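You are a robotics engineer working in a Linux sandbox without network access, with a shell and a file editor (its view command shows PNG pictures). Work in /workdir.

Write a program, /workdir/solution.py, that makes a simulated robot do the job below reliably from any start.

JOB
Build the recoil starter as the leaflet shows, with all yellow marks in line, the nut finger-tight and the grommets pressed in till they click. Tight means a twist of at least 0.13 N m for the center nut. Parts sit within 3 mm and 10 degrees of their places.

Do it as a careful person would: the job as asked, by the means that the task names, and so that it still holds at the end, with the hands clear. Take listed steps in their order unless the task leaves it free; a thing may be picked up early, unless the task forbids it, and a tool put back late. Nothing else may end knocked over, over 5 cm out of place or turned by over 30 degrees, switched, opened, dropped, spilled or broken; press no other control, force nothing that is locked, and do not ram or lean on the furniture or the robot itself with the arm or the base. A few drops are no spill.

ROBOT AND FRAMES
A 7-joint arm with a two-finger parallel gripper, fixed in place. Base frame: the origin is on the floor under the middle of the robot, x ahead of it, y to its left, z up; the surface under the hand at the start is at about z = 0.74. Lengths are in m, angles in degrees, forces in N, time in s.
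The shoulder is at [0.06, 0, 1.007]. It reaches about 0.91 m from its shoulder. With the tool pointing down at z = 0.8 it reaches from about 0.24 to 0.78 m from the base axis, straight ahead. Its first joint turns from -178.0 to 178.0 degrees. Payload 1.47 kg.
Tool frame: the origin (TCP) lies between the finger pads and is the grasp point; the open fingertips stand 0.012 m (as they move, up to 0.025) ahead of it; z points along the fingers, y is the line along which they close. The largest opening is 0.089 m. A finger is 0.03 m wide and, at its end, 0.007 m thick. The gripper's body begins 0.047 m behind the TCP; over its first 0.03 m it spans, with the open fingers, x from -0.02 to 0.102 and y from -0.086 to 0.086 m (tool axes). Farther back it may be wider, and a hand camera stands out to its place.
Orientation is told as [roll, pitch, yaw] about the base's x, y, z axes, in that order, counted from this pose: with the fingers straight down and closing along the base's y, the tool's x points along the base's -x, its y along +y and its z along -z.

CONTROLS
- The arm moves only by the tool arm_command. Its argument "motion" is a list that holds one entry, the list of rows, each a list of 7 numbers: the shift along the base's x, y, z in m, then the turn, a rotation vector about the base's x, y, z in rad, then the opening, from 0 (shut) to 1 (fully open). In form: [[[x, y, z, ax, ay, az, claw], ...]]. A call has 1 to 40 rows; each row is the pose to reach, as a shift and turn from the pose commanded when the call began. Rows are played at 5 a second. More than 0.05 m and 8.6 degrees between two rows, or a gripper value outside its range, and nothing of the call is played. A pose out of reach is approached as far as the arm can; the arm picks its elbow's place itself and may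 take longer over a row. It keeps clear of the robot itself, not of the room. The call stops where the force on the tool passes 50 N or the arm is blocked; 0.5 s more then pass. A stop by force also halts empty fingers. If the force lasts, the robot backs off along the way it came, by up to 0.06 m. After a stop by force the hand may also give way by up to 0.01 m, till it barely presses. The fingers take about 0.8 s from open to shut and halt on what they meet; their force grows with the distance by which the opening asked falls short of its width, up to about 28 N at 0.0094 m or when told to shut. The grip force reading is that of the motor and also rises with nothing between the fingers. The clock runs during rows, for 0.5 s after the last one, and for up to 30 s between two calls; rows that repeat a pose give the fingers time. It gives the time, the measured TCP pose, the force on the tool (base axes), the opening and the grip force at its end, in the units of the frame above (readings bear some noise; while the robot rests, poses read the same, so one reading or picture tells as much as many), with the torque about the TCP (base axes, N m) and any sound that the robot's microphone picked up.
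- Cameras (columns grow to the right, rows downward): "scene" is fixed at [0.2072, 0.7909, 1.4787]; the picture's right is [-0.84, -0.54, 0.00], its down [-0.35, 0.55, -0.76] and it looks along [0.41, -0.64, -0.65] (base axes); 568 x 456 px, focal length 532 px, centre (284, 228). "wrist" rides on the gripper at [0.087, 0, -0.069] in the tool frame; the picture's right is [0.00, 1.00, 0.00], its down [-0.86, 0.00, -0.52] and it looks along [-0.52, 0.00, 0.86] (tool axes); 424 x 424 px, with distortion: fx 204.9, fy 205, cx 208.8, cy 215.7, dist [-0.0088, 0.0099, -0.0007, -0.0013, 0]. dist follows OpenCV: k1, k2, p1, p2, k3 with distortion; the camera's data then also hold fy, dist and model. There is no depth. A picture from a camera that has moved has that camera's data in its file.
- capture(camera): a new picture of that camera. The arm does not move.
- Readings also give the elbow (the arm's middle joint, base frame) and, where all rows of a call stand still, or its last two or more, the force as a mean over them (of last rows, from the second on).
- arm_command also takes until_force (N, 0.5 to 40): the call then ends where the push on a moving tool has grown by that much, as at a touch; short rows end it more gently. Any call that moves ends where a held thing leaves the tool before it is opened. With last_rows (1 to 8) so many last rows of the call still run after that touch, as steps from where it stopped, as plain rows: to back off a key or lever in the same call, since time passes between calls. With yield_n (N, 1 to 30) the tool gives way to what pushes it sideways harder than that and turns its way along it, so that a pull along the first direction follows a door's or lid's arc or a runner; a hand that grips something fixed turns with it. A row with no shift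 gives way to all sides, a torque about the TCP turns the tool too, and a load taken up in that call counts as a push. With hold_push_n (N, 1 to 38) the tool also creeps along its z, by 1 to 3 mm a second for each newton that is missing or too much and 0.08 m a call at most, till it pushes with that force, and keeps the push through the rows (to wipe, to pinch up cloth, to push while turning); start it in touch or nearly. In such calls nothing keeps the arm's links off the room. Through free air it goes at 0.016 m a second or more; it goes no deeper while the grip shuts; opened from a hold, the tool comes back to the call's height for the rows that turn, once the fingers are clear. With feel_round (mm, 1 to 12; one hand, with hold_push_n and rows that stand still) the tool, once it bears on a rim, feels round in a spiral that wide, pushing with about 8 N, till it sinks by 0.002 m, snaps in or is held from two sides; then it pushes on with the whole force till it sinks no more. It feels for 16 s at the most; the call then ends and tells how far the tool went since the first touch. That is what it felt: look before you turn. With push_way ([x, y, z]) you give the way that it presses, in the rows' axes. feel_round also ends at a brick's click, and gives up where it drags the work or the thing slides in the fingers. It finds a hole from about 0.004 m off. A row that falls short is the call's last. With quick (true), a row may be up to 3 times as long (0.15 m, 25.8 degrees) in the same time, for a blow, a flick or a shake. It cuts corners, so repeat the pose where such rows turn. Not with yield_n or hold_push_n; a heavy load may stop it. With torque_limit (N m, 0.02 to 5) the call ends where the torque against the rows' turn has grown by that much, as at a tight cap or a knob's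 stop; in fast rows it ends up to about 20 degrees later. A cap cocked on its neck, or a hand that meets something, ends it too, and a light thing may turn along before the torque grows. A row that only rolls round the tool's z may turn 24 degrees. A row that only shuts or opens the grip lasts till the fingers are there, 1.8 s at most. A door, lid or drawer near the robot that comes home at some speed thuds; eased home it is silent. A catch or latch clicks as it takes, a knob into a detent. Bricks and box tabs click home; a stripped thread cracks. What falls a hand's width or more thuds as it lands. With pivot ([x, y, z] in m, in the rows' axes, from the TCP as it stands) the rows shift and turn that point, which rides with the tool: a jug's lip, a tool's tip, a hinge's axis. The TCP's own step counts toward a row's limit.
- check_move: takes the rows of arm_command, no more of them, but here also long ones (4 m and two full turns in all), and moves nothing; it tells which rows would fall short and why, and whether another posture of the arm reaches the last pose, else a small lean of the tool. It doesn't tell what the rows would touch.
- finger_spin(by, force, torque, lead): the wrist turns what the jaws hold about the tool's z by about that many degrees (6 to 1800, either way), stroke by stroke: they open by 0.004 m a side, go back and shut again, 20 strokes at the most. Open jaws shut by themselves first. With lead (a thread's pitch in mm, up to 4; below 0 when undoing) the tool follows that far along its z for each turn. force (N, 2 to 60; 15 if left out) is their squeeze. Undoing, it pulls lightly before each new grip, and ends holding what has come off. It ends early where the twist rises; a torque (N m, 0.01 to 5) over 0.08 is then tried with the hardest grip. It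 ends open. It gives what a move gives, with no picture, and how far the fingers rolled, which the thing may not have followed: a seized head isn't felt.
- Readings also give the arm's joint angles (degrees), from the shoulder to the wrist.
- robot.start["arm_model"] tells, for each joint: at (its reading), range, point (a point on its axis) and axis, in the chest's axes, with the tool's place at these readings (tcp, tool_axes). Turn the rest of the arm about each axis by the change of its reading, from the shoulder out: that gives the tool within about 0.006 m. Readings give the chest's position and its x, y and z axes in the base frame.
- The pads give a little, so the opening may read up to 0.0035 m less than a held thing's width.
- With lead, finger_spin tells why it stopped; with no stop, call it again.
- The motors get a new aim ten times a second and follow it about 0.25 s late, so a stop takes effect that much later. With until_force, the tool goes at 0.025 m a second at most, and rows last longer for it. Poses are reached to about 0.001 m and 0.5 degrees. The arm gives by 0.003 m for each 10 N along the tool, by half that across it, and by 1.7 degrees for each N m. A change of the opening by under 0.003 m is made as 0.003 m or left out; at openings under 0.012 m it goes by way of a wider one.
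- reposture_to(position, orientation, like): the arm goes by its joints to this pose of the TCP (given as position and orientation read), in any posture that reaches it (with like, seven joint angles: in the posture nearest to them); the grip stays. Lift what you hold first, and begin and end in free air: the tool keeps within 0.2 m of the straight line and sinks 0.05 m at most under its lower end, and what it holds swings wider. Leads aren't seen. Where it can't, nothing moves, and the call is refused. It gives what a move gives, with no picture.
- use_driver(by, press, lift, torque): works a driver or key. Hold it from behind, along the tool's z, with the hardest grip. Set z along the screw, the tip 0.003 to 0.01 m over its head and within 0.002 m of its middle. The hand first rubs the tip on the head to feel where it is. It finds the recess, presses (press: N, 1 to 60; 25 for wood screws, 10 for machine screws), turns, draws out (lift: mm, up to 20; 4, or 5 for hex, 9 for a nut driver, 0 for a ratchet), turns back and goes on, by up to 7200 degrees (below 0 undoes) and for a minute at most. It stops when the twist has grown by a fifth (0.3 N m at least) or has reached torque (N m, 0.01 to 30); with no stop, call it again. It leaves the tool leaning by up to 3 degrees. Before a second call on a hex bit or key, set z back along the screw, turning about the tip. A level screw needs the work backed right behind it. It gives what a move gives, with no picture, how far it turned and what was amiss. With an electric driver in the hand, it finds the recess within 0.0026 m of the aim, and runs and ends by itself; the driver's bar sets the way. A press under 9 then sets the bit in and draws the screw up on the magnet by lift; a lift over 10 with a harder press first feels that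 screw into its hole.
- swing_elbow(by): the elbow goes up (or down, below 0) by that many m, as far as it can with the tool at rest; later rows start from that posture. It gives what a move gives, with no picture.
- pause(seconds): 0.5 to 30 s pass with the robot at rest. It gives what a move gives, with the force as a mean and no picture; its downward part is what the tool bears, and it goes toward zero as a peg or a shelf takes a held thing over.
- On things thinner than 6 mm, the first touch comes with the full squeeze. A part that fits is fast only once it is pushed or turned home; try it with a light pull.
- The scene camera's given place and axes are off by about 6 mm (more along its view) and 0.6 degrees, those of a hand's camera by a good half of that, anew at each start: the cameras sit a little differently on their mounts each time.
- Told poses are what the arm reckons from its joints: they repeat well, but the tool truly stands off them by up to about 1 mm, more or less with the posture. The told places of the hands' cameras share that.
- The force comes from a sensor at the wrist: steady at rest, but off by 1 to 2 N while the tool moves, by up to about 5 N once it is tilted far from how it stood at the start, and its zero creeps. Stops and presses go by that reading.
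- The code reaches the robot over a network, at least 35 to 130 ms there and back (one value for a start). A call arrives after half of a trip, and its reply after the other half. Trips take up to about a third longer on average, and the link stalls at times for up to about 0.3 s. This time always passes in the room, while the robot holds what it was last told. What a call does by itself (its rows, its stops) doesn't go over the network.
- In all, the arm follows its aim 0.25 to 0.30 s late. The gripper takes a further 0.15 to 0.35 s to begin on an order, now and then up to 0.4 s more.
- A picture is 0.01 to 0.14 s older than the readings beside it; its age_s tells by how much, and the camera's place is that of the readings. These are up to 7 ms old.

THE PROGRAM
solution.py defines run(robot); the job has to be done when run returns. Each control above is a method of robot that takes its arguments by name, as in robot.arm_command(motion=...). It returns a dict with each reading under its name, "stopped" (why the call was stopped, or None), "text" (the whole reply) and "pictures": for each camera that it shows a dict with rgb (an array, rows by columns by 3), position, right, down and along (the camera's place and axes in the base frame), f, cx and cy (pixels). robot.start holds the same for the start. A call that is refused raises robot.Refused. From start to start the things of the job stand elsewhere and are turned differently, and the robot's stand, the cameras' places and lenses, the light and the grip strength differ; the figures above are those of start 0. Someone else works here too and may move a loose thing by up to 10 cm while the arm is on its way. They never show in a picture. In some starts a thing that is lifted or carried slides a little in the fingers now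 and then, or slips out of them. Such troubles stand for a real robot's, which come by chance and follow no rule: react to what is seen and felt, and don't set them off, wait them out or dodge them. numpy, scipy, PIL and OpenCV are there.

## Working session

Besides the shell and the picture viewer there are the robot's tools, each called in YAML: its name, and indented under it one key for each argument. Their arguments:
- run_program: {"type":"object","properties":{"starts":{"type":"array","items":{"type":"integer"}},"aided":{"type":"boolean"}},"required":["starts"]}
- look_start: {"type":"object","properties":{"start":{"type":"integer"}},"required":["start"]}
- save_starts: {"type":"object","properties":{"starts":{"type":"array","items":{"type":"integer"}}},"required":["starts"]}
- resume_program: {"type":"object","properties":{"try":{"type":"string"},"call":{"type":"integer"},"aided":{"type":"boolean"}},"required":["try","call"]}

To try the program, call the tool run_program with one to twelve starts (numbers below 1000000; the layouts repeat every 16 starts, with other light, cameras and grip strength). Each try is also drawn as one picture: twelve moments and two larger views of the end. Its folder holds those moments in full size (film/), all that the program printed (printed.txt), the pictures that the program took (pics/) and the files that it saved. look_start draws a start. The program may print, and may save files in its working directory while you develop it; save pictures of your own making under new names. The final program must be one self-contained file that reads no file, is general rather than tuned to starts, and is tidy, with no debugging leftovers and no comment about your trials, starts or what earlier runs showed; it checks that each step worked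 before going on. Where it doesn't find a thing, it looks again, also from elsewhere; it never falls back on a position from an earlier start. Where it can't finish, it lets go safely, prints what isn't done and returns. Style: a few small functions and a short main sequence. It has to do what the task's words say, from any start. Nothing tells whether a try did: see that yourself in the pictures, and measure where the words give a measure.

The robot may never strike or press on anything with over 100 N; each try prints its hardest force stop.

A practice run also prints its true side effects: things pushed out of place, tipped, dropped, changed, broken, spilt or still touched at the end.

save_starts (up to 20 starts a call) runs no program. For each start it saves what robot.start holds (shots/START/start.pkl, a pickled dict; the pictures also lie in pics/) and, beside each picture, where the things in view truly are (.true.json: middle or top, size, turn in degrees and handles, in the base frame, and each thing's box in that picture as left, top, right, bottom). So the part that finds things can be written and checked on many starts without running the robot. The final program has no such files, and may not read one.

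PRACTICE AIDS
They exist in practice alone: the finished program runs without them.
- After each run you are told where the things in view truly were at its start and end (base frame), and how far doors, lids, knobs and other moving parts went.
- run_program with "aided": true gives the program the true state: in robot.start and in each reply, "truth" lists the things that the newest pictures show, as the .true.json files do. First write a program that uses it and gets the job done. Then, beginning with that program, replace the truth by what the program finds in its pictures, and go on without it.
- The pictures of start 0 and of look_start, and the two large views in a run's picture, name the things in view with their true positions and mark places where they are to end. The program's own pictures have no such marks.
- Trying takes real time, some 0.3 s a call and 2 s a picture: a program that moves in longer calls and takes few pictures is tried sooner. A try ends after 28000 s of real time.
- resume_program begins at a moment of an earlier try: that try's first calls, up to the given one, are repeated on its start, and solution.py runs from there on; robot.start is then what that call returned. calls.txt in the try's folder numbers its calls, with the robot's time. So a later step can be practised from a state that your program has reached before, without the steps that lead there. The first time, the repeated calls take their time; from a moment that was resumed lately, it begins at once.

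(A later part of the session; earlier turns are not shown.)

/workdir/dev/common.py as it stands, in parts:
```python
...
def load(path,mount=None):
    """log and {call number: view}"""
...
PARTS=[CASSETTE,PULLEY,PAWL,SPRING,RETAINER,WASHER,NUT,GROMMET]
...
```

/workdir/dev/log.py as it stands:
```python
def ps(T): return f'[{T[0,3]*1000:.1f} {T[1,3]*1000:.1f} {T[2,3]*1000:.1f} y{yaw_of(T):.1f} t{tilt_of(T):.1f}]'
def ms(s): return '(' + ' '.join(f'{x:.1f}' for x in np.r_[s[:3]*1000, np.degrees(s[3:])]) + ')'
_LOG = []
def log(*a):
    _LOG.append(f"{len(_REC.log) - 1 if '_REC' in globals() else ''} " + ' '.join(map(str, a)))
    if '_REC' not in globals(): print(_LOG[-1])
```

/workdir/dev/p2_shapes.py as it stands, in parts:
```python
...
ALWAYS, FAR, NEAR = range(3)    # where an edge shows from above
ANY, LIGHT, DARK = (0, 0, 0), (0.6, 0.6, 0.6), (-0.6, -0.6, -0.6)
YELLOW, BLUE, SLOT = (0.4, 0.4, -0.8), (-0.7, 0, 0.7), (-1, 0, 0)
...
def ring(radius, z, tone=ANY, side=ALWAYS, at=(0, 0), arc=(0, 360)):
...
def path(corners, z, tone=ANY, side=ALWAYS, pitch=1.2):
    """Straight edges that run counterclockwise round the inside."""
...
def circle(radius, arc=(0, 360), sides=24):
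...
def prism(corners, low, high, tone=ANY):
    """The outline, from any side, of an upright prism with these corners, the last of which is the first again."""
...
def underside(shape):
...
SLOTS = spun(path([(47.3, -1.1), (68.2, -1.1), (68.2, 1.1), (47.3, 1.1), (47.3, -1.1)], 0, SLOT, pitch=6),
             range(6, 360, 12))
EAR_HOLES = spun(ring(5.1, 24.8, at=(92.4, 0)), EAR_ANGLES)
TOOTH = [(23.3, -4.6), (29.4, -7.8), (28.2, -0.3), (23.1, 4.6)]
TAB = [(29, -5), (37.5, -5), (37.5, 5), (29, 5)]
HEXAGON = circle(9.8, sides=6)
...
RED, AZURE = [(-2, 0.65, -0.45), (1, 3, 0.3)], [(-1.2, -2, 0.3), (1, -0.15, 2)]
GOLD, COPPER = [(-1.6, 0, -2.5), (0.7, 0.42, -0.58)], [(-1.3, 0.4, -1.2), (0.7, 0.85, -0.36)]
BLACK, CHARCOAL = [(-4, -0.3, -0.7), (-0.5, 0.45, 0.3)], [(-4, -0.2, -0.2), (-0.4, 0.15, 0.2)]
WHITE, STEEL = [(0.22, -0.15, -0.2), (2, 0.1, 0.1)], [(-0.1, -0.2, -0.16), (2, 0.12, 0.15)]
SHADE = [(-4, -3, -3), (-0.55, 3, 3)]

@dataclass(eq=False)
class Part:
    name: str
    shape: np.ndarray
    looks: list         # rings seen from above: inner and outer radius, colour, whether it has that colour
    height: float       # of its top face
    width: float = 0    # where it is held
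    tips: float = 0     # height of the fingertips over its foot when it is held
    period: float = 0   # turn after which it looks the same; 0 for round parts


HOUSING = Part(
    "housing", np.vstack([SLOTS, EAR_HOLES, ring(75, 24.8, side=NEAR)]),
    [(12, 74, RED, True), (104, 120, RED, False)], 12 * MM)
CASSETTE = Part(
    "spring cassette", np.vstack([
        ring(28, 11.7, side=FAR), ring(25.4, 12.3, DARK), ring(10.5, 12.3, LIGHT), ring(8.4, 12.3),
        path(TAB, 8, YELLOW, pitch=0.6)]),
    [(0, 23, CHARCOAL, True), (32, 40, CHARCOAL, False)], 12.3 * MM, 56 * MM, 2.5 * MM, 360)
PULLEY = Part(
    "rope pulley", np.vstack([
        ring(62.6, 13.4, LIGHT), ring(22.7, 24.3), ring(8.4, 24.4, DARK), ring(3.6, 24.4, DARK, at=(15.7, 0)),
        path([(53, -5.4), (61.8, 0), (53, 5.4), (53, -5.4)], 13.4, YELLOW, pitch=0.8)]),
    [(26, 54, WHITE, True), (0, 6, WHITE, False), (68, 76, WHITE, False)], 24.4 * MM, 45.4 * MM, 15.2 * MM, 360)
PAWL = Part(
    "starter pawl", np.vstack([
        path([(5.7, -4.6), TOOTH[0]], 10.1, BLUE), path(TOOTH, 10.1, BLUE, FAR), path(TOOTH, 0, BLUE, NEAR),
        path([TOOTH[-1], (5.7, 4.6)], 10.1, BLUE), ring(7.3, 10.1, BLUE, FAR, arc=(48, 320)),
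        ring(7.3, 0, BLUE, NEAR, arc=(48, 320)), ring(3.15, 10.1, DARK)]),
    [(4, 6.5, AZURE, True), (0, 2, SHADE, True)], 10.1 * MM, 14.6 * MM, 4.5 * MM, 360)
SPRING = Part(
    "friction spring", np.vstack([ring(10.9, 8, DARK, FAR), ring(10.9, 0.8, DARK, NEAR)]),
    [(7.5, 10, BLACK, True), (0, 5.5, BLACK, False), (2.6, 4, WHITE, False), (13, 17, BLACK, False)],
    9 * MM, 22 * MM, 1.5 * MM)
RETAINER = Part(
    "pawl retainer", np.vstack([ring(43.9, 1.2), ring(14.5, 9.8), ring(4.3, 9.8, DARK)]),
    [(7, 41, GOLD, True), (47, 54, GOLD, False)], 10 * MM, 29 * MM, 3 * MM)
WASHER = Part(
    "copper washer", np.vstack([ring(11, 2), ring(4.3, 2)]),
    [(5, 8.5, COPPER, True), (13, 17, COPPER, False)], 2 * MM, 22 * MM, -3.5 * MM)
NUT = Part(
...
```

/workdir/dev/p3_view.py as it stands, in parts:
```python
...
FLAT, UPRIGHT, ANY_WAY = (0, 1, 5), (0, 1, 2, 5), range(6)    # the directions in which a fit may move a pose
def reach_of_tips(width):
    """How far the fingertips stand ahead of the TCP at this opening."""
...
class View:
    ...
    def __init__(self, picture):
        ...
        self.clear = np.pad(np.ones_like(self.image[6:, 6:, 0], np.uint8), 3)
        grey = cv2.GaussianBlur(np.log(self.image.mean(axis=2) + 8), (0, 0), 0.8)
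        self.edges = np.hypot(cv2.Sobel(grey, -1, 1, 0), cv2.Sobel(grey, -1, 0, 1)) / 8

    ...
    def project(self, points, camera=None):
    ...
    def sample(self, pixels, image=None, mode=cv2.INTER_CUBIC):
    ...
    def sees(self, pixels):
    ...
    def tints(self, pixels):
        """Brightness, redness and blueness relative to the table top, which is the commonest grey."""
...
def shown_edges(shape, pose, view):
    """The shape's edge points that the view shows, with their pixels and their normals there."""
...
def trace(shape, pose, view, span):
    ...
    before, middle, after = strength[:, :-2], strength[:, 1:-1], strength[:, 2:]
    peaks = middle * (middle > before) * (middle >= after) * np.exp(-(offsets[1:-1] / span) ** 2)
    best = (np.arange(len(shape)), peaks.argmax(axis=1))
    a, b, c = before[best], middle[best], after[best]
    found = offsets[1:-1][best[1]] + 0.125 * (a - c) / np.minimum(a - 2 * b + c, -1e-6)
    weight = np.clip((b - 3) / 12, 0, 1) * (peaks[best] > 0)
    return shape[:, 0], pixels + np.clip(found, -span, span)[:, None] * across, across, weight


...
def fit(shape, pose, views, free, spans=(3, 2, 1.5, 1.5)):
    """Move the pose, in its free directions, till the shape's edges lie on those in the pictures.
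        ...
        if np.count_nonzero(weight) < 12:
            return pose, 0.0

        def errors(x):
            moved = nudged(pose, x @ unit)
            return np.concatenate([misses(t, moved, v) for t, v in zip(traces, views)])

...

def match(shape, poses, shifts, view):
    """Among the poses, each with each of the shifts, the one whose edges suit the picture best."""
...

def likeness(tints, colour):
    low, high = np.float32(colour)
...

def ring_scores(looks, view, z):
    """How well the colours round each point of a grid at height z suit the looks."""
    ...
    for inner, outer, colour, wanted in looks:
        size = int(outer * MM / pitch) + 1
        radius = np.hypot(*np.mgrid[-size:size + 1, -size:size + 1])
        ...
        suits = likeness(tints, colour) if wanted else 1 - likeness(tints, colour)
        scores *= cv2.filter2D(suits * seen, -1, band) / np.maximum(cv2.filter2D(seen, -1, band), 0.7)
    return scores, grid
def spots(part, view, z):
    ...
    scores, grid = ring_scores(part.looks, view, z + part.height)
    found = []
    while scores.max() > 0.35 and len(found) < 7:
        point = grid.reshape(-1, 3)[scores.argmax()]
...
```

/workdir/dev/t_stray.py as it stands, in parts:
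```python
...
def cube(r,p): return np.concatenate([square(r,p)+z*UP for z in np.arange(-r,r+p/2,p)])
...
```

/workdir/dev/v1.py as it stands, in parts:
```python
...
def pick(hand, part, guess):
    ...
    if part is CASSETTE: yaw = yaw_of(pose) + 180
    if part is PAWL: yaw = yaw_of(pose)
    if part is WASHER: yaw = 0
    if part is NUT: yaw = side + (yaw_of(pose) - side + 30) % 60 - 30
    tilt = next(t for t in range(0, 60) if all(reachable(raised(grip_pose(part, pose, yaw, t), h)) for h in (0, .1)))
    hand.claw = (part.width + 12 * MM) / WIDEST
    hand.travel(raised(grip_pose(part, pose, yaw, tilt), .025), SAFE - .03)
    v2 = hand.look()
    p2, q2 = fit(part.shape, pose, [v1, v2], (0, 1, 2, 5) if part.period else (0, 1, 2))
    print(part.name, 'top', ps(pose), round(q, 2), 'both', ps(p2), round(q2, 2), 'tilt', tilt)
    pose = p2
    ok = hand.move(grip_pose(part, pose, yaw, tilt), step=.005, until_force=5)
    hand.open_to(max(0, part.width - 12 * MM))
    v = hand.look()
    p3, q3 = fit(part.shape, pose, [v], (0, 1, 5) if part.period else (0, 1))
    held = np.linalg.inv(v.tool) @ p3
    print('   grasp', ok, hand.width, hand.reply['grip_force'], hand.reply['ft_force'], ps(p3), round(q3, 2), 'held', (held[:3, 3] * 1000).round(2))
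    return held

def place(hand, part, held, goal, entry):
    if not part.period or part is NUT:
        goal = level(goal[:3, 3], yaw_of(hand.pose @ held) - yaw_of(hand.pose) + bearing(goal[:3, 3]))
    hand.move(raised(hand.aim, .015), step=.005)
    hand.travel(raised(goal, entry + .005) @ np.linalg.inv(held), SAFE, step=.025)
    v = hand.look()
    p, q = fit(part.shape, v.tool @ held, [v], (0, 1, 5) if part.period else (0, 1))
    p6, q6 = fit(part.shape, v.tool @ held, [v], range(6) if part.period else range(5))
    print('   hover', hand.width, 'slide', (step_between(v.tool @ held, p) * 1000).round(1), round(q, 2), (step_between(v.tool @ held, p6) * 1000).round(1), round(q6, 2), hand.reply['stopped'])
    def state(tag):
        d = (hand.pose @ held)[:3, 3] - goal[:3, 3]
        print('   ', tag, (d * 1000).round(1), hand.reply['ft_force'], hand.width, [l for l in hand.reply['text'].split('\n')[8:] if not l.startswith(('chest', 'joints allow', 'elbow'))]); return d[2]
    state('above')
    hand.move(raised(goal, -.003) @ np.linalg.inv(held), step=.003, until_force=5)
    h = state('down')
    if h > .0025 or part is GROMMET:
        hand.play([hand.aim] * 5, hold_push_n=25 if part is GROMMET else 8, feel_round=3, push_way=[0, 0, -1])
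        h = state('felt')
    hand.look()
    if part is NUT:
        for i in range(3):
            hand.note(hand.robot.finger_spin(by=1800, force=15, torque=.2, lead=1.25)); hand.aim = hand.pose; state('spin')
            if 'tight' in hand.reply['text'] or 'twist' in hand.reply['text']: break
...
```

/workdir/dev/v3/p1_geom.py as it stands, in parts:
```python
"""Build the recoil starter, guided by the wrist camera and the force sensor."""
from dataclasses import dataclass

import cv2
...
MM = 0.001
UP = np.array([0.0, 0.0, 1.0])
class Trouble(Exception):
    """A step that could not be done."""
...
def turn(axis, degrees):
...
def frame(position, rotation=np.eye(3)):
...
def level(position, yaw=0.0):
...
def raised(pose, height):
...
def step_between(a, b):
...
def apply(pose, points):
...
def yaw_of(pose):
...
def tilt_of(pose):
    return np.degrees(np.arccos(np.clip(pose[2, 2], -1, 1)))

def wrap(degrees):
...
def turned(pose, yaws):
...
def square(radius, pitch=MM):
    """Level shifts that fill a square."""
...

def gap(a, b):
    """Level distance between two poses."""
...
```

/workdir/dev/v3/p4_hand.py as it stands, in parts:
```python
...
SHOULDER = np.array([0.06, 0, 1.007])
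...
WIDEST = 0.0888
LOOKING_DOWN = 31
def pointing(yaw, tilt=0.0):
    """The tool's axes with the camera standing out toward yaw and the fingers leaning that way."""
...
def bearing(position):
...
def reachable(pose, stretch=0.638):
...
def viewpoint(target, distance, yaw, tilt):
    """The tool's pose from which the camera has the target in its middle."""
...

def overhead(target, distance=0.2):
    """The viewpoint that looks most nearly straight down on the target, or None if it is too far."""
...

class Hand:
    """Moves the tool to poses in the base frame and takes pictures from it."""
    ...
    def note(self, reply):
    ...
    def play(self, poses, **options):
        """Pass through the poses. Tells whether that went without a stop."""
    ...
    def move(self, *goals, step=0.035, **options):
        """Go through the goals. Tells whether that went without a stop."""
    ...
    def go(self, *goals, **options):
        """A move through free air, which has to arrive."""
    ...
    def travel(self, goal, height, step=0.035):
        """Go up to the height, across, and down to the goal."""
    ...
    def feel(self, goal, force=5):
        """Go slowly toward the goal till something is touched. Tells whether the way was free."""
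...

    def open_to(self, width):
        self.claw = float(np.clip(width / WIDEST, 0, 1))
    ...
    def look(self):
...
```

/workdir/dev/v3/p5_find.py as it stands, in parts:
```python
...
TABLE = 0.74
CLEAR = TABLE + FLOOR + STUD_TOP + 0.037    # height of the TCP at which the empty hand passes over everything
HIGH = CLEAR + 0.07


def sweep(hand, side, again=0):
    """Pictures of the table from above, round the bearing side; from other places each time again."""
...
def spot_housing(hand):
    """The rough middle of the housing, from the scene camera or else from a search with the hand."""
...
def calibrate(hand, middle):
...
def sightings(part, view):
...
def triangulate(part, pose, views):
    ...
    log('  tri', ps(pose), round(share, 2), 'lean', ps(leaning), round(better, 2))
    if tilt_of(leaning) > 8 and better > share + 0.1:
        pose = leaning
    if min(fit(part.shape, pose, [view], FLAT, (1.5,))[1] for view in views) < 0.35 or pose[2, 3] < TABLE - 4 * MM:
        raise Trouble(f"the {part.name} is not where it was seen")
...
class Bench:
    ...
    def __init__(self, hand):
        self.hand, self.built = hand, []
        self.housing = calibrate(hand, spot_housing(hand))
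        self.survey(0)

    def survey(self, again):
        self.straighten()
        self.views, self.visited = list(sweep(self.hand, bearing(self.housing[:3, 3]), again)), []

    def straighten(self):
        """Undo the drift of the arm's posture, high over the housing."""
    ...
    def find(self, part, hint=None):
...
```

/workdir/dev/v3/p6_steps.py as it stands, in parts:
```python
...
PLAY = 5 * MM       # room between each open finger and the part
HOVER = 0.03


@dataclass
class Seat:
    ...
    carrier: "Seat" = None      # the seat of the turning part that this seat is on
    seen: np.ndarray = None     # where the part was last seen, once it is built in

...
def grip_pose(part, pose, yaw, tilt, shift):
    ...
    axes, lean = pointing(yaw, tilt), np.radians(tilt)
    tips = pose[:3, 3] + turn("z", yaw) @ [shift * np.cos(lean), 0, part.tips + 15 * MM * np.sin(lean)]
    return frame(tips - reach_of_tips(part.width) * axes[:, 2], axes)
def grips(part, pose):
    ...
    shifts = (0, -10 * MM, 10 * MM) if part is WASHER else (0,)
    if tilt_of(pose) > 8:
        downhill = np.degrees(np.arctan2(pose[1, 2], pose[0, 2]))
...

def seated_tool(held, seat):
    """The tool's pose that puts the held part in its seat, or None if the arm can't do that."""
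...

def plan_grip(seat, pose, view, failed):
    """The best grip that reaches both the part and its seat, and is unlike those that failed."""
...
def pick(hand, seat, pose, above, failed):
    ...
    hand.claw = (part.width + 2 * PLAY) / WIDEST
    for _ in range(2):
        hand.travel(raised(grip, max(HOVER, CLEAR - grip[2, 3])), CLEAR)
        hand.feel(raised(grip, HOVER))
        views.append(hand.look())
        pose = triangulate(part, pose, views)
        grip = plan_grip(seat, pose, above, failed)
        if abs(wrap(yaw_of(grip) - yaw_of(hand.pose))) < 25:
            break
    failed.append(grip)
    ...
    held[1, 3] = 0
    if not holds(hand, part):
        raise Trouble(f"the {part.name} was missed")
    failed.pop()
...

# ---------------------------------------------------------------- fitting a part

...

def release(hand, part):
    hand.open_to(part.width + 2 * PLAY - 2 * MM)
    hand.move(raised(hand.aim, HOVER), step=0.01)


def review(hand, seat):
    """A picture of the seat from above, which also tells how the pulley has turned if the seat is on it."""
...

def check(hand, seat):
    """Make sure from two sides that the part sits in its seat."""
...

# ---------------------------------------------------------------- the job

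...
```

View /workdir/runs/016_start85/m.png

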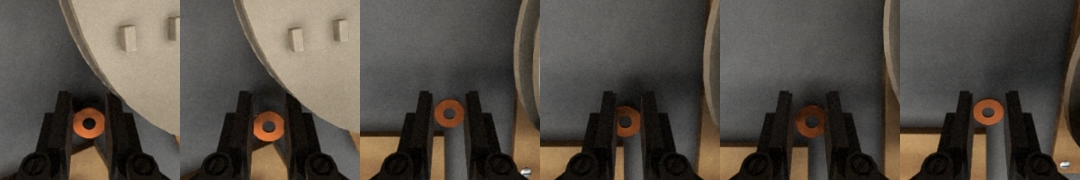

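```bash
cd /workdir && python3 - <<'E'
p='dev/p1_geom.py'; s=open(p).read()
s=s.replace("from dataclasses import dataclass\n","from dataclasses import dataclass, replace\n")
s=s.replace('''def gap(a, b):''','''def cube(radius, pitch):
    return np.concatenate([square(radius, pitch) + z * UP for z in np.arange(-radius, radius + pitch / 2, pitch)])


def angle_between(a, b):
    return np.degrees(np.arctan2(np.linalg.norm(np.cross(a, b)), a @ b))


def gap(a, b):''')
s=s.replace("return np.degrees(np.arccos(np.clip(pose[2, 2], -1, 1)))","return angle_between(pose[:3, 2], UP)")
open(p,'w').write(s)

p='dev/p2_shapes.py'; s=open(p).read()
a=s.index('@dataclass')
s=s[:a]+'''@dataclass(eq=False)
class Part:
    name: str
    shape: np.ndarray       # its edges when it stands upright
    body: np.ndarray        # its edges from any side
    looks: list             # rings seen from above: inner and outer radius, colour, whether it has that colour
    height: float           # of its top face
    width: float = 0        # where it is held
    tips: float = 0         # height of the fingertips over its foot when it is held
    period: float = 0       # turn after which it looks the same; 0 for round parts
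    two_sided: bool = False

    @property
    def middle(self):
        return (self.body[:, 0].min(axis=0) + self.body[:, 0].max(axis=0)) / 2

    @property
    def radius(self):
        return np.ptp(self.body[:, 0], axis=0).max() / 2

    def overturned(self, pose):
        return pose @ frame(2 * self.middle[2] * UP, turn("x", 180))


CASSETTE_FACE = np.vstack([ring(25.4, 12.3, DARK), ring(10.5, 12.3, LIGHT), ring(8.4, 12.3)])
PULLEY_FACE = np.vstack([
    ring(62.6, 13.4, LIGHT), ring(22.7, 24.3), ring(8.4, 24.4, DARK), ring(3.6, 24.4, DARK, at=(15.7, 0)),
    path([(53, -5.4), (61.8, 0), (53, 5.4), (53, -5.4)], 13.4, YELLOW, pitch=0.8)])
RETAINER_FACE = np.vstack([ring(43.9, 1.2), ring(14.5, 9.8), ring(4.3, 9.8, DARK)])

HOUSING = Part(
    "housing", np.vstack([SLOTS, EAR_HOLES, ring(75, 24.8, side=NEAR)]), None,
    [(12, 74, RED, True), (104, 120, RED, False)], 12 * MM)
CASSETTE = Part(
    "spring cassette", np.vstack([ring(28, 11.7, side=FAR), CASSETTE_FACE, path(TAB, 8, YELLOW, pitch=0.6)]),
    np.vstack([prism(circle(28, sides=48), 0, 12), prism(TAB + TAB[:1], 2, 8, YELLOW), CASSETTE_FACE,
               underside(ring(8.4, 0))]),
    [(0, 23, CHARCOAL, True), (32, 40, CHARCOAL, False)], 12.3 * MM, 56 * MM, 2.5 * MM, 360)
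PULLEY = Part(
    "rope pulley", PULLEY_FACE, np.vstack([prism(circle(62.6, sides=72), 0, 13.4, LIGHT), PULLEY_FACE]),
    [(26, 54, WHITE, True), (0, 6, WHITE, False), (68, 76, WHITE, False)], 24.4 * MM, 45.4 * MM, 15.2 * MM, 360)
PAWL = Part(
    "starter pawl", np.vstack([
        path([(5.7, -4.6), TOOTH[0]], 10.1, BLUE), path(TOOTH, 10.1, BLUE, FAR), path(TOOTH, 0, BLUE, NEAR),
        path([TOOTH[-1], (5.7, 4.6)], 10.1, BLUE), ring(7.3, 10.1, BLUE, FAR, arc=(48, 320)),
        ring(7.3, 0, BLUE, NEAR, arc=(48, 320)), ring(3.15, 10.1, DARK)]),
    np.vstack([prism(TOOTH + circle(7.3, (39, 321), 16) + TOOTH[:1], 0, 10.1, BLUE), ring(3.15, 10.1, DARK),
               underside(ring(3.15, 0, DARK))]),
    [(4, 6.5, AZURE, True), (0, 2, SHADE, True)], 10.1 * MM, 14.6 * MM, 4.5 * MM, 360)
SPRING = Part(
    "friction spring", np.vstack([ring(10.9, 8, DARK, FAR), ring(10.9, 0.8, DARK, NEAR)]),
    prism(circle(10.9), 0.5, 8.5, DARK),
    [(7.5, 10, BLACK, True), (0, 5.5, BLACK, False), (2.6, 4, WHITE, False), (13, 17, BLACK, False)],
    9 * MM, 22 * MM, 1.5 * MM, two_sided=True)
RETAINER = Part(
    "pawl retainer", RETAINER_FACE, np.vstack([prism(circle(43.9, sides=72), 0, 1.2), RETAINER_FACE]),
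    [(7, 41, GOLD, True), (47, 54, GOLD, False)], 10 * MM, 29 * MM, 3 * MM)
WASHER = Part(
    "copper washer", np.vstack([ring(11, 2), ring(4.3, 2)]), np.vstack([prism(circle(11), 0, 2), ring(4.3, 2)]),
    [(5, 8.5, COPPER, True), (13, 17, COPPER, False)], 2 * MM, 22 * MM, -3.5 * MM, two_sided=True)
NUT = Part(
    "center nut", np.vstack([path(HEXAGON, 11.5), ring(4.3, 11.5, DARK)]),
    np.vstack([prism(HEXAGON, 0, 11.5), ring(4.3, 11.5, DARK), underside(ring(4.3, 0, DARK))]),
    [(5.3, 7.5, STEEL, True), (0, 2.7, SHADE, True), (11.5, 15, WHITE, False)],
    12 * MM, 17 * MM, 3 * MM, 60, two_sided=True)
GROMMET = Part(
    "mounting grommet", np.vstack([
        ring(9.45, 16.7, DARK, FAR), ring(9.45, 8.2, DARK, NEAR), ring(4.3, 18.4, LIGHT), ring(2.55, 18.4, DARK)]),
    np.vstack([prism(circle(9.45), 7.5, 17, DARK), prism(circle(4.8), 0, 7, DARK), ring(4.3, 18.4, LIGHT)]),
    [(5.5, 8, BLACK, True), (2.6, 4, STEEL, True), (12, 16, BLACK, False)], 18.4 * MM, 19 * MM, 10 * MM)

'''
open(p,'w').write(s)

p='dev/p3_view.py'; s=open(p).read()
s=s.replace('''        grey = cv2.GaussianBlur(''','''        smooth = cv2.GaussianBlur(self.image, (0, 0), 0.8)
        self.slopes = [cv2.Sobel(smooth, -1, *d, scale=-0.125) for d in ((1, 0), (0, 1))]
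        grey = cv2.GaussianBlur(''')
a=s.index('def match'); b=s.index('def likeness')
s=s[:a]+'''def agreement(shape, pose, shifts, view):
    """How well the shape's edges suit the picture, for each of the shifts of its pose."""
    shown, _, across = shown_edges(shape, pose, view)
    if len(shown) < 12:
        return np.zeros(len(shifts))
    pixels, tones = view.project(apply(pose, shown[:, 0]) + shifts[:, None]), shown[:, 4]
    drops = sum(view.sample(pixels, s, cv2.INTER_LINEAR) * across[:, k, None] for k, s in enumerate(view.slopes))
    strength = np.where(tones.any(axis=1), np.sum(drops * tones, axis=2), np.linalg.norm(drops, axis=2))
    return np.mean(np.tanh(strength / 15), axis=1)


def ranked(shape, poses, shifts, views):
    """The poses, each with its best shift, in the order in which they suit the pictures."""
    scores = np.array([sum(agreement(shape, pose, shifts, view) for view in views) for pose in poses])
    return [frame(shifts[scores[k].argmax()]) @ poses[k] for k in np.argsort(-scores.max(axis=1))]


def match(shape, poses, shifts, view):
    return ranked(shape, poses, shifts, [view])[0]


'''+s[b:]
s=s.replace('''def ring_scores(''','''def band(inner, outer):
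    """A filter that takes the mean over a ring, with radii in pixels."""
    size = int(outer) + 1
    radius = np.hypot(*np.mgrid[-size:size + 1, -size:size + 1])
    weights = np.clip(np.minimum(radius - (inner or -1), outer - radius) + 0.5, 0, 1)
    return np.float32(weights / weights.sum())


def peaks(scores, points, least, apart, most):
    """The best scores with their points, no two of them nearer than apart."""
    found = []
    while scores.max() > least and len(found) < most:
        point = points.reshape(-1, 3)[scores.argmax()]
        found.append((float(scores.max()), point))
        scores = scores * (np.linalg.norm((points - point)[..., :2], axis=-1) >= apart)
    return found


def ring_scores(''')
a=s.index('        size = int(outer * MM'); b=s.index('        suits = ')
s=s[:a]+'        mean = band(inner * MM / pitch, outer * MM / pitch)\n'+s[b:]
s=s.replace("cv2.filter2D(suits * seen, -1, band) / np.maximum(cv2.filter2D(seen, -1, band), 0.7)","cv2.filter2D(suits * seen, -1, mean) / np.maximum(cv2.filter2D(seen, -1, mean), 0.7)")
a=s.index('    found = []\n    while scores.max() > 0.35')
s=s[:a]+'    return peaks(scores, grid - part.height * UP, 0.35, 1.5 * max(part.looks[0][1], 8) * MM, 7)\n\n'
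s=s.replace("peaks = middle *","crests = middle *").replace("peaks.argmax(axis=1)","crests.argmax(axis=1)").replace("(peaks[best] > 0)","(crests[best] > 0)")
open(p,'w').write(s)

p='dev/p4_hand.py'; s=open(p).read()
a=s.index('def overhead'); b=s.index('class Hand')
s=s[:a]+'''def overhead(target, distance=0.2, aside=0, tilt=LOOKING_DOWN):
    """The viewpoint in reach that comes nearest to the tilt, or None if the target is too far."""
    tilts = sorted(range(1, 54, 2), key=lambda other: abs(other - tilt))
    poses = (viewpoint(target, distance, bearing(target) + aside, other) for other in tilts)
    return next((pose for pose in poses if reachable(pose) and reachable(raised(pose, 0.03))), None)


'''+s[b:]
s=s.replace('''    def open_to(self''','''    def press(self, force, **options):
        """Push straight down with this force."""
        self.play([self.aim] * 8, hold_push_n=force, push_way=[0, 0, -1], **options)

    def open_to(self''')
open(p,'w').write(s)

p='dev/p5_find.py'; s=open(p).read()
s=s.replace('''    if tilt_of(leaning) > 8 and better > share + 0.1:
        pose = leaning
''','''    if tilt_of(leaning) > LEANING and better > share + 0.1:
        pose = leaning
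''').replace("HIGH = CLEAR + 0.07\n","HIGH = CLEAR + 0.07\nLEANING = 6\n")
s=s.replace('''    return pose


class Bench''','''    if part is PAWL:
        log('  mirror', [round(fit(part.body, p, views, UPRIGHT)[1], 2) for p in (pose, part.overturned(pose))])
    if part is PAWL and np.diff([fit(part.body, p, views, UPRIGHT)[1] for p in (pose, part.overturned(pose))]) > 0:
        raise Trouble(f"the {part.name} lies upside down")
    return pose


def changes(part, before, after, middle):
    """Where something of the part's size has come or gone between two sweeps, as scores and positions."""
    pitch, near = 1.5 * MM, np.ones((3, 3))
    grids = np.array([(middle * [1, 1, 0] + z * UP + square(280 * pitch, pitch)).reshape(561, 561, 3)
                      for z in TABLE + np.arange(5, 66, 6) * MM])
    scores = []
    for grid in grids:
        change, count = 0, 0
        for views in zip(before, after):
            pixels = [view.project(grid) for view in views]
            old, new = (view.tints(p) for view, p in zip(views, pixels))
            seen = views[0].sees(pixels[0]) & views[1].sees(pixels[1])
            excess = np.maximum(new - cv2.dilate(old, near), cv2.erode(old, near) - new).max(axis=2)
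            change, count = change + seen * np.clip((excess - 0.07) / 0.15, 0, 1), count + seen
        scores.append(cv2.filter2D(change / np.maximum(count, 1.5), -1, band(0, part.radius / pitch)))
    return peaks(np.array(scores), grids, 0.08, 1.5 * part.radius + 0.01, 4)


def examine(hand, part, position):
    """Look from several sides at a part that may lie in any way. Gives the share of its edges that were found,
    its pose and the picture from above."""
    hand.claw, views = 1.0, []
    for aside, tilt in [(0, LOOKING_DOWN), (-60, 0), (0, 0), (60, 0)]:
        if (pose := overhead(position, 0.2, aside, tilt)) is not None:
            hand.travel(pose, CLEAR)
            views.append(hand.look())
    return (*tumbled(part, position, views), views[0])


def tumbled(part, position, views):
    """The pose near the position, at any attitude, that suits the pictures best, after its share of found edges."""
    body = part.body - np.outer([1, 0, 0, 0, 0], part.middle)
    spins = range(0, part.period, 30) if part in (PAWL, NUT) else [0]
    poses = [frame(position, turn("zyz", [spin, np.degrees(np.arccos(up)), 137.5 * k]))
             for k, up in enumerate(np.linspace(-0.99, 0.99, 100)) for spin in spins]
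    guesses = ranked(body[::len(body) // 120], poses, cube(7 * MM + part.radius / 8, 2 * MM), views)[:40]
    pose, share = max((fit(body, guess, views, ANY_WAY) for guess in guesses), key=lambda found: found[1])
    if part.period:
        pose, share = fit(body, ranked(body, turned(pose, range(0, part.period, 3)), square(0), views)[0], views, ANY_WAY)
    pose = pose @ frame(-part.middle)
    return share, part.overturned(pose) if part.two_sided and tilt_of(pose) > 90 else pose


class Bench''')
s=s.replace('''        self.housing = calibrate(hand, spot_housing(hand))
        self.survey(0)

    def survey(self, again):
        self.straighten()
        self.views, self.visited = list(sweep(self.hand, bearing(self.housing[:3, 3]), again)), []
''','''        self.housing = calibrate(hand, spot_housing(hand))
        self.views, self.visited = [], []

    def survey(self, again=0):
        self.straighten()
        self.views, self.visited = list(sweep(self.hand, bearing(self.housing[:3, 3]), again)), []
        return self.views
''')
s+='''
    def find_stray(self, part, hint, before):
        """A part in any attitude, looked for where the table differs from the pictures before, and at the hint.
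        Gives its pose and a picture from above, or None."""
        found = changes(part, before, self.survey(), self.housing[:3, 3])
        log('  changes', [(round(s, 2), np.round(p * 1000).astype(int).tolist()) for s, p in found])
        places = [place for _, place in found]
        if hint is not None:
            places.sort(key=lambda place: gap(level(place), hint) < 0.01)
            places.append(apply(hint, part.middle))
        best = 0.4, None
        for place in places:
            if best[0] < 0.55 and overhead(place) is not None:
                share, pose, view = examine(self.hand, part, place)
                log('  stray', ps(pose), round(share, 2))
                if share > best[0] and all(gap(pose, seat.pose) > 8 * MM for seat in self.built if seat.part is part):
                    best = share, (pose, view)
        return best[1]

    def free_spot(self):
        """The barest place on the table among those where the hand can lean far both ways."""
        side, views = bearing(self.housing[:3, 3]), self.survey(2)

        def mess(spot):
            pixels = [view.project(spot + square(0.1, 2 * MM)) for view in views]
            return min((np.sqrt(np.mean(view.sample(p, view.edges) ** 2)) for view, p in zip(views, pixels)
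                        if view.sees(p).mean() > 0.97), default=1) + 0.01 * gap(level(spot), self.housing)

        spots = [SHOULDER * [1, 1, 0] + turn("z", side + aside) @ [0.49, 0, TABLE] for aside in range(-75, 76, 5)]
        log('  mess', [round(mess(s) * 1000) for s in spots])
        return min(spots, key=mess)

'''
open(p,'w').write(s)
E
cat > /tmp/a.py <<'E'
exec(open('/workdir/dev/common.py').read())
for r,c in (('011_start82',151),('011_start86',180),('011_start89',136),('011_start83',191)):
    L,V=load('runs/'+r); v=V[min(k for k in V if k>c)]
    p={'82':(613,370),'86':(611,374),'89':(603,368),'83':(634,298)}[r[-2:]]
    for rad in (0,2.5,4.5,7,8.5,9.5,12,14,16):
        px=v.project(ring(max(rad,.1),9)[:,0]+[p[0]*MM,p[1]*MM,.74]); print(rad,np.round(np.median(v.tints(px)[0],axis=0),2)[0],end=' | ')
    print([(round(s,2),ps(q)) for s,q in sightings(SPRING,v)])
E
python3 /tmp/a.py
```

```text
0 -0.56 | 2.5 -0.56 | 4.5 -0.59 | 7 -0.62 | 8.5 -0.94 | 9.5 -0.7 | 12 -0.26 | 14 -0.19 | 16 -0.17 | [(0.12, '[695.0 243.2 746.8 y-0.0 t0.0]')]
0 -0.71 | 2.5 -0.75 | 4.5 -0.75 | 7 -0.98 | 8.5 -0.82 | 9.5 -0.58 | 12 -0.22 | 14 -0.2 | 16 -0.2 | [(0.21, '[695.8 90.6 745.6 y0.0 t0.0]'), (0.13, '[564.3 436.0 740.2 y0.0 t0.0]'), (0.06, '[586.3 355.3 745.4 y-0.0 t0.0]'), (0.09, '[688.1 254.9 747.7 y-0.0 t0.0]')]
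0 -0.81 | 2.5 -0.77 | 4.5 -0.84 | 7 -0.83 | 8.5 -0.8 | 9.5 -0.85 | 12 -0.58 | 14 -0.45 | 16 -0.29 | []
0 -0.22 | 2.5 -0.2 | 4.5 -0.21 | 7 -0.41 | 8.5 -0.67 | 9.5 -0.96 | 12 -0.41 | 14 -0.19 | 16 -0.11 | [(0.89, '[633.2 300.3 742.6 y0.0 t0.0]'), (0.2, '[695.6 100.3 739.1 y0.0 t0.0]'), (0.2, '[692.5 289.8 743.8 y0.0 t0.0]'), (0.11, '[579.1 359.2 743.0 y0.0 t0.0]')]
```

```bash
cd /workdir && python3 - <<'E'
p='dev/p6_steps.py'; s=open(p).read()
s=s.replace("# where the part was last seen, once it is built in","# where the part was last seen")
s=s.replace("part.tips + 15 * MM * np.sin(lean)]","part.tips + 15 * MM * abs(np.sin(lean))]")
a=s.index('def plan_grip'); b=s.index('# ---------------------------------------------------------------- fitting a part')
s=s[:a]+'''def grip_cost(part, pose, yaw, shift, view, failed):
    """The cost of a grip: for things near the fingers, and for being like grips that failed."""
    grip = grip_pose(part, pose, yaw, 0, shift)
    repeats = sum(np.cos(np.radians(yaw - yaw_of(other))) ** 4 for other in failed if gap(grip, other) < 0.025)
    return clutter(part, grip, view) + 0.05 * repeats + 0.00004 * abs(wrap(yaw - bearing(pose[:3, 3])))


def plan_grip(seat, pose, view, failed):
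    """The best grip that reaches both the part and its seat. A washer that is off its bar takes leaning fingers."""
    part, plans = seat.part, []
    lying = part is WASHER and any(gap(pose, other) < 0.025 for other in failed) and tilt_of(pose) < LEANING
    for yaw, shift in grips(part, pose):
        for tilt in range(14 if lying else 0, 46):
            tool = grip_pose(part, pose, yaw, tilt, 13 * MM if lying else shift or min(1, tilt / 12) * CORNER)
            if in_reach(tool):
                if seated_tool(np.linalg.inv(tool) @ pose, seat) is not None:
                    plans.append((grip_cost(part, pose, yaw, shift, view, failed) + 0.002 * tilt + abs(shift) / 2, tool))
                break
    if not plans:
        failed.append(pose)
        raise Trouble(f"the {part.name} can't be gripped as it lies")
    return min(plans, key=lambda plan: plan[0])[1]


def holds(hand, part):
    return -3 * MM < hand.width - part.width < 2 * MM


def hover(hand, part, grip):
    hand.claw = min(1, (part.width + 2 * PLAY) / WIDEST)
    hand.travel(raised(grip, max(HOVER, CLEAR - grip[2, 3])), CLEAR)
    hand.feel(raised(grip, HOVER))


def grasp(hand, part, grip, failed):
    """Go down to the grip and shut the fingers; a grip that does not take is added to the failed ones."""
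    failed.append(grip)
    hand.go(raised(grip, max(HOVER - 5 * MM, hand.aim[2, 3] - grip[2, 3])), step=0.01)
    if not hand.feel(grip):
        if hand.pose[2, 3] - grip[2, 3] > max(2.5 * MM, 2 * MM - part.tips):
            raise Trouble(f"something is in the way of the fingers at the {part.name}")
        if part is WASHER and tilt_of(grip) < 170:
            hand.press(8)
    hand.open_to(part.width - 12 * MM)
    log('  grip', ps(grip), f'w {hand.width} of {part.width:.4f}', ms(step_between(grip, hand.pose)))
    if not holds(hand, part):
        raise Trouble(f"the {part.name} was missed")
    failed.pop()


def pick(hand, seat, above, failed):
    """Grip the part that was seen from above. Gives its pose in the tool's frame."""
    part, views = seat.part, [above]
    grip = raised(plan_grip(seat, seat.seen, above, failed), max(0, TABLE - seat.seen[2, 3]))
    for _ in range(2):
        hover(hand, part, grip)
        views.append(hand.look())
        seat.seen = triangulate(part, seat.seen, views)
        grip = plan_grip(seat, seat.seen, above, failed)
        if abs(wrap(yaw_of(grip) - yaw_of(hand.pose))) < 25 and tilt_of(seat.seen) < LEANING:
            break
    grasp(hand, part, grip, failed)
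    held = np.linalg.inv(hand.look().tool) @ seat.seen
    held[1, 3] = 0
    return held


def release(hand, part):
    hand.open_to(part.width + 2 * PLAY - 2 * MM)
    hand.move(raised(hand.aim, HOVER), step=0.01)


# ---------------------------------------------------------------- righting a part that has fallen

def lump_at(part, pose, yaw):
    """The part as the fingers meet it at this yaw: its width, the place for the tips, and how askew they touch."""
    points, closing = apply(pose, part.body[:, 0]), turn("z", yaw)[:, 1]
    handle = points[part.body[:, 0, 2] > part.tips - MM]
    across = handle @ closing
    left, right = (handle[abs(across - end) < 0.7 * MM].mean(axis=0) for end in (across.min(), across.max()))
    place = (left + right) / 2
    place[2] = max(points[:, 2].min() + 1.5 * MM, place[2] - 7 * MM)
    return replace(part, width=np.ptp(across), tips=0), level(place), angle_between(right - left, closing)


def set_down_pose(part, held, width, spot):
    """The tool's pose that sets the held part on the spot as upright as can be, and how far it falls from there."""
    tilt = 20 + wrap(np.degrees(np.arctan2(held[0, 2], -held[2, 2])) - 20)
    tool = frame([0, 0, 0], pointing(bearing(spot), np.clip(tilt, -35, 75)))
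    foot = apply(tool @ held, part.body[:, 0])[:, 2].min()
    lowest = min(foot, *apply(tool, np.array([(x, 0, reach_of_tips(width)) for x in (-0.015, 0.015)]))[:, 2])
    return frame(spot - apply(tool @ held, part.middle) * [1, 1, 0] - lowest * UP) @ tool, foot - lowest


def plan_righting(part, pose, view, spot, failed):
    """The best grip for a part in any attitude, as the fingers meet it, and the pose that sets it on the spot."""
    in_the_open, plans = gap(pose, level(spot)) < 0.04, []
    approach = -pose[:3, 2] if tilt_of(pose) < 35 else -UP
    for yaw in range(0, 360, 5):
        lump, place, askew = lump_at(part, pose, yaw)
        cost = grip_cost(lump, place, yaw, 0, view, failed) + 0.003 * max(0, askew - 8) + (lump.width > 0.07)
        for tilt, shift in [(0, 0)] + [(tilt, np.copysign(CORNER, tilt)) for tilt in (-35, -20, -10, 0, 10, 20, 30, 45)]:
            grip = grip_pose(lump, place, yaw, tilt, shift)
            if in_reach(grip) and (tilt > -35 or in_the_open and abs(wrap(yaw - bearing(spot))) < 45):
                held = np.linalg.inv(grip) @ pose
                tool, fall = set_down_pose(part, held, lump.width, spot)
                slant = angle_between(grip[:3, 2], approach) * (0.0001 if in_the_open else 0.002)
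                plans.append((cost + slant + 0.0006 * tilt_of(tool @ held) + 2 * fall + abs(shift) / 2, lump, grip, tool))
    if not plans:
        raise Trouble(f"the {part.name} lies out of reach")
    return min(plans, key=lambda plan: plan[0])[1:]


def right(hand, part, pose, view, spot, failed):
    """Bring a part to the spot and turn it toward upright. Gives the pose in which it was let go."""
    lump, grip, tool = plan_righting(part, pose, view, spot, failed)
    log('  right', ps(grip), '->', ps(tool), 'part', ps(tool @ np.linalg.inv(grip) @ pose))
    try:
        hover(hand, lump, grip)
        grasp(hand, lump, grip, failed)
        hand.go(raised(hand.aim, 0.015), step=0.005)
        hand.travel(raised(tool, 0.025), HIGH - 0.02 if gap(grip, tool) > 0.06 else CLEAR - 0.03, step=0.025)
        hand.feel(raised(tool, -5 * MM), force=3)
        return hand.pose @ np.linalg.inv(grip) @ pose
    finally:
        release(hand, lump)


def recover(hand, bench, seat, before, failed):
    """Look for a part after a mishap, and right it if it lies badly. Gives its pose and a picture, or None."""
    part, spot = seat.part, None
    found = bench.find_stray(part, seat.seen, before)
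    for _ in range(5):
        if found is None:
            return None
        seat.seen, view = found
        stuck = sum(gap(seat.seen, grip) < 0.025 for grip in failed) >= (4 if part is WASHER else 2)
        if tilt_of(seat.seen) < (30 if part.two_sided else 10) and not stuck:
            return level(seat.seen[:3, 3], yaw_of(seat.seen)), view
        spot = bench.free_spot() if spot is None else spot
        seat.seen = right(hand, part, seat.seen, view, spot, failed)
        found = bench.find_stray(part, seat.seen, before)
    raise Trouble(f"the {part.name} could not be turned upright")


'''+s[b:]
s=s.replace("HOVER = 0.03\n","HOVER = 0.03\nCORNER = 11 * MM    # from the middle of a fingertip to where its corner holds\n")
s=s.replace('''def seated_tool''','''def in_reach(grip):
    return reachable(grip) and reachable(raised(grip, 0.1))


def seated_tool''')
s=s.replace("if tilt_of(pose) > 8:","if tilt_of(pose) > LEANING:")
a=s.index("        for _ in range(2):\n            if not clicked"); b=s.index("        if not holds(hand, part):\n            raise Trouble(f\"the {part.name} left")
s=s[:a]+'''        for _ in range(2):
            if height_over(hand, held, seat) > seat.slack - MM:
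                hand.press(8, feel_round=4)
                log('  felt', ms(step_between(tool, hand.pose)), hand.width, hand.reply.get('heard'), hand.reply['stopped'][17:60] if hand.reply['stopped'] else None)
        if part is GROMMET and height_over(hand, held, seat) < seat.slack and not clicked(hand):
            hand.press(33)
            log('  press', ms(step_between(tool, hand.pose)), hand.width, hand.reply.get('heard'), hand.reply['ft_force'])
'''+s[b:]
a=s.index('def release(hand, part):\n    hand.open_to(part.width + 2 * PLAY - 2 * MM)\n    hand.move(raised(hand.aim, HOVER), step=0.01)\n\n\ndef review'); b=s.index('def review')
s=s[:a]+s[b:]
a=s.index('def check'); b=s.index('# ---------------------------------------------------------------- the job')
s=s[:a]+'''def in_place(seat):
    """Whether the part was last seen in its seat."""
    error = step_between(seat.pose, seat.seen)
    return np.linalg.norm(error[:3]) < 3.5 * MM and (seat.part.period != 360 or abs(error[5]) < np.radians(7))


def check(hand, seat):
    """Make sure from two sides that the part sits in its seat."""
    part, aslant, above = seat.part, hand.look(), review(hand, seat)
    pose = match(part.shape, [seat.pose], square(0.002), above)
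    seat.seen, share = fit(part.shape, pose, [above, aslant], UPRIGHT)
    log('  check', ms(step_between(seat.pose, seat.seen)), round(share, 2))
    if share < 0.35 or not in_place(seat):
        raise Trouble(f"the {part.name} is not in its seat")


def put_back(hand, part, source):
    """Set a held part down where it was taken."""
    height = max(source[2, 3] + 0.09, CLEAR)
    hand.move(raised(hand.aim, max(0, height - hand.aim[2, 3])), raised(source, height - source[2, 3]), step=0.025)
    hand.feel(source)


def build_in(hand, seat, above, failed):
    """Take the part and fit it. The hand ends empty whatever happens."""
    part = seat.part
    try:
        held = pick(hand, seat, above, failed)
        source = hand.aim
        try:
            if part is not NUT or gap(seat.seen, seat.pose) > 3 * MM:
                carry(hand, held, seat)
                held = lower(hand, held, seat)
        except Trouble:
            log('!! lost', ps(hand.pose), hand.width, hand.reply.get('heard'))
            hand.open_to(part.width - 12 * MM)
            if holds(hand, part):
                put_back(hand, part, source)
            raise
        seat.seen = seat.pose
        if seat.carrier:
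            align(hand, held, seat)
        if part is NUT:
            tighten(hand, held, seat)
    finally:
        release(hand, part)
    if part not in (NUT, GROMMET):
        check(hand, seat)


def install(hand, bench, seat):
    """Find a part and build it in, starting afresh after each mishap."""
    part, before, failed = seat.part, bench.survey(), []
    for again in range(8):
        log('==', part.name, hand.reply['time_s'], np.round(hand.reply['joint angles']).astype(int).tolist())
        try:
            if again and seat.carrier:
                review(hand, seat)
            seat.seen, above = again and recover(hand, bench, seat, before, failed) or bench.find(part, seat.seen)
            if part in (NUT, GROMMET) or not in_place(seat):
                build_in(hand, seat, above, failed)
            bench.built.append(seat)
            return
        except Trouble as trouble:
            log('!!', trouble, ps(hand.pose), hand.width, hand.reply.get('heard'))
            print(f"{part.name}: {trouble}")
    raise Trouble(f"the {part.name} could not be fitted")


'''+s[b:]
open(p,'w').write(s)
p='dev/p5_find.py'; s=open(p).read()
s=s.replace("            places.sort(key=lambda place: gap(level(place), hint) < 0.01)\n            places.append(apply(hint, part.middle))\n","            last = apply(hint, part.middle)\n            places = [place for place in places if np.linalg.norm(place - last) > 6 * MM] + [last]\n")
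open(p,'w').write(s)
E
cat > dev/drop.py <<'E'


# ---- practice hook: let parts fall during the carry
import random as _random
_D = dict(armed=False, done=set(), rng=None, n=0)
_play, _carry, _install, _examine = Hand.play, carry, install, examine
def _truth(reply):
    T = reply.get('truth') or []
    return T['things'] if isinstance(T, dict) else T
def _dplay(s, poses, **o):
    if _D['armed'] and len(poses) > 7:
        _D['armed'] = False
        k = _D['rng'].randint(3, len(poses) - 2); claw = s.claw; wide = (s.width + 0.012) / WIDEST
        poses = (poses + [poses[-1]] * 3)[:k + 3][:40]
        rows = [[*map(float, step_between(s.aim, p)), claw if i < k - 2 else wide] for i, p in enumerate(poses)]
        s.note(s.robot.arm_command(motion=[rows]))
        _play(s, [s.aim] * 3)
        s.reply['stopped'] = 'hook'
        return False
    return _play(s, poses, **o)
Hand.play = _dplay
def carry(hand, held, seat):
    if id(seat) not in _D['done'] and _D['n'] in _D['which']:
        _D['done'].add(id(seat)); _D['armed'] = True
    _carry(hand, held, seat)
_survey = Bench.survey
def _dsurvey(s, again=0):
    views = _survey(s, again)
    T = {str(t['centre']) + f"t{t['tilt']}" for n, k, r in _REC.log[-7:] if n == 'capture' for t in _truth(r) if t['name'] == _D['part'].name}
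    if not again and _D.get('started'): log('  TRUE', *sorted(T))
    _D['started'] = True
    return views
Bench.survey = _dsurvey
def install(hand, bench, seat):
    if _D['rng'] is None:
        _D['rng'] = _random.Random(int(hand.robot.start['pictures']['scene']['rgb'].sum()))
        _D['which'] = WHICH(_D['rng'])
    _D['n'] += 1; _D['part'] = seat.part; _D['started'] = False
    _install(hand, bench, seat)
WHICH = lambda r: [r.choice([1, 2]), r.choice([3, 4, 5]), r.choice([6, 7, 7, 8, 9]), r.choice([10, 11, 12])]
E
cat > dev/t_right.py <<'E'
exec(open('/workdir/dev/common.py').read())
import time
for r,c in [(x.split('@')[0],int(x.split('@')[1])) for x in sys.argv[1:]]:
    L,V=load('runs/011_start'+r)
    d=[d for d in pickle.load(open('dev/drops.pkl','rb')) if d[0]==r and d[1]==c][0]; part=[q for q in PARTS if q.name==d[2]][0]
    vs=[V[k] for k in V if c<k<=c+8][:len(d[-1])]; t=time.time()
    share,pose=tumbled(part,d[3]+[.003,-.003,.002],vs); t1=time.time()
    lump,grip,tool=plan_righting(part,pose,vs[0],np.array([.5,-.22,.74]),[])
    print(r,part.name,d[4],ps(pose),round(share,2),'grip',ps(grip),round(lump.width*1000,1),'tool',ps(tool),'->',round(tilt_of(tool@np.linalg.inv(grip)@pose)),f'{t1-t:.0f}+{time.time()-t1:.0f}s',flush=True)
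E
export OMP_NUM_THREADS=1; python3 dev/t_right.py 81@80 82@126 83@108 88@40 85@59 87@79 > /tmp/o1 2>&1 & python3 dev/t_right.py 82@425 82@450 87@406 82@400 85@198 86@325 88@84 84@181 > /tmp/o2 2>&1; wait; cat /tmp/o1 /tmp/o2
```

```text
Shell command timed out.
Tool interaction exceeded 880.0 seconds.
```

```bash

```

```text
(no output)
```

```bash
cd /workdir && cat /tmp/o1 /tmp/o2; ps aux --sort=-%mem | head -5 | cut -c1-150; free -m; ls -la dev/drops.pkl dev/drop.py dev/t_right.py
```

```text
82 mounting grommet 56.0 [581.9 38.7 743.0 y144.6 t53.2] 0.67 grip [576.7 48.2 769.2 y120.0 t180.0] 19.0 tool [486.9 -213.6 767.1 y-26.6 t126.8] -> 1 2+1s
USER       PID %CPU %MEM    VSZ   RSS TTY      STAT START   TIME COMMAND
root         1  0.6  0.3  67728 13148 ?        S<Ll 07:44   1:27 /process_api --firecracker-init --addr 0.0.0.0:2024 --max-ws-buffer-size 32768 --bloc
agent     4739  0.0  0.1   5392  4264 ?        Ss   11:41   0:00 bash /dev/fd/3
agent     4753  0.0  0.1   7112  4212 ?        R    11:41   0:00 ps aux --sort=-%mem
               total        used        free      shared  buff/cache   available
Mem:            3984         279        3802          13          52        3704
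Swap:              0           0           0
-rw-r--r-- 1 agent agent      1778 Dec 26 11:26 dev/drop.py
-rw-r--r-- 1 agent agent 687797366 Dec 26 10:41 dev/drops.pkl
-rw-r--r-- 1 agent agent       713 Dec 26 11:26 dev/t_right.py
```

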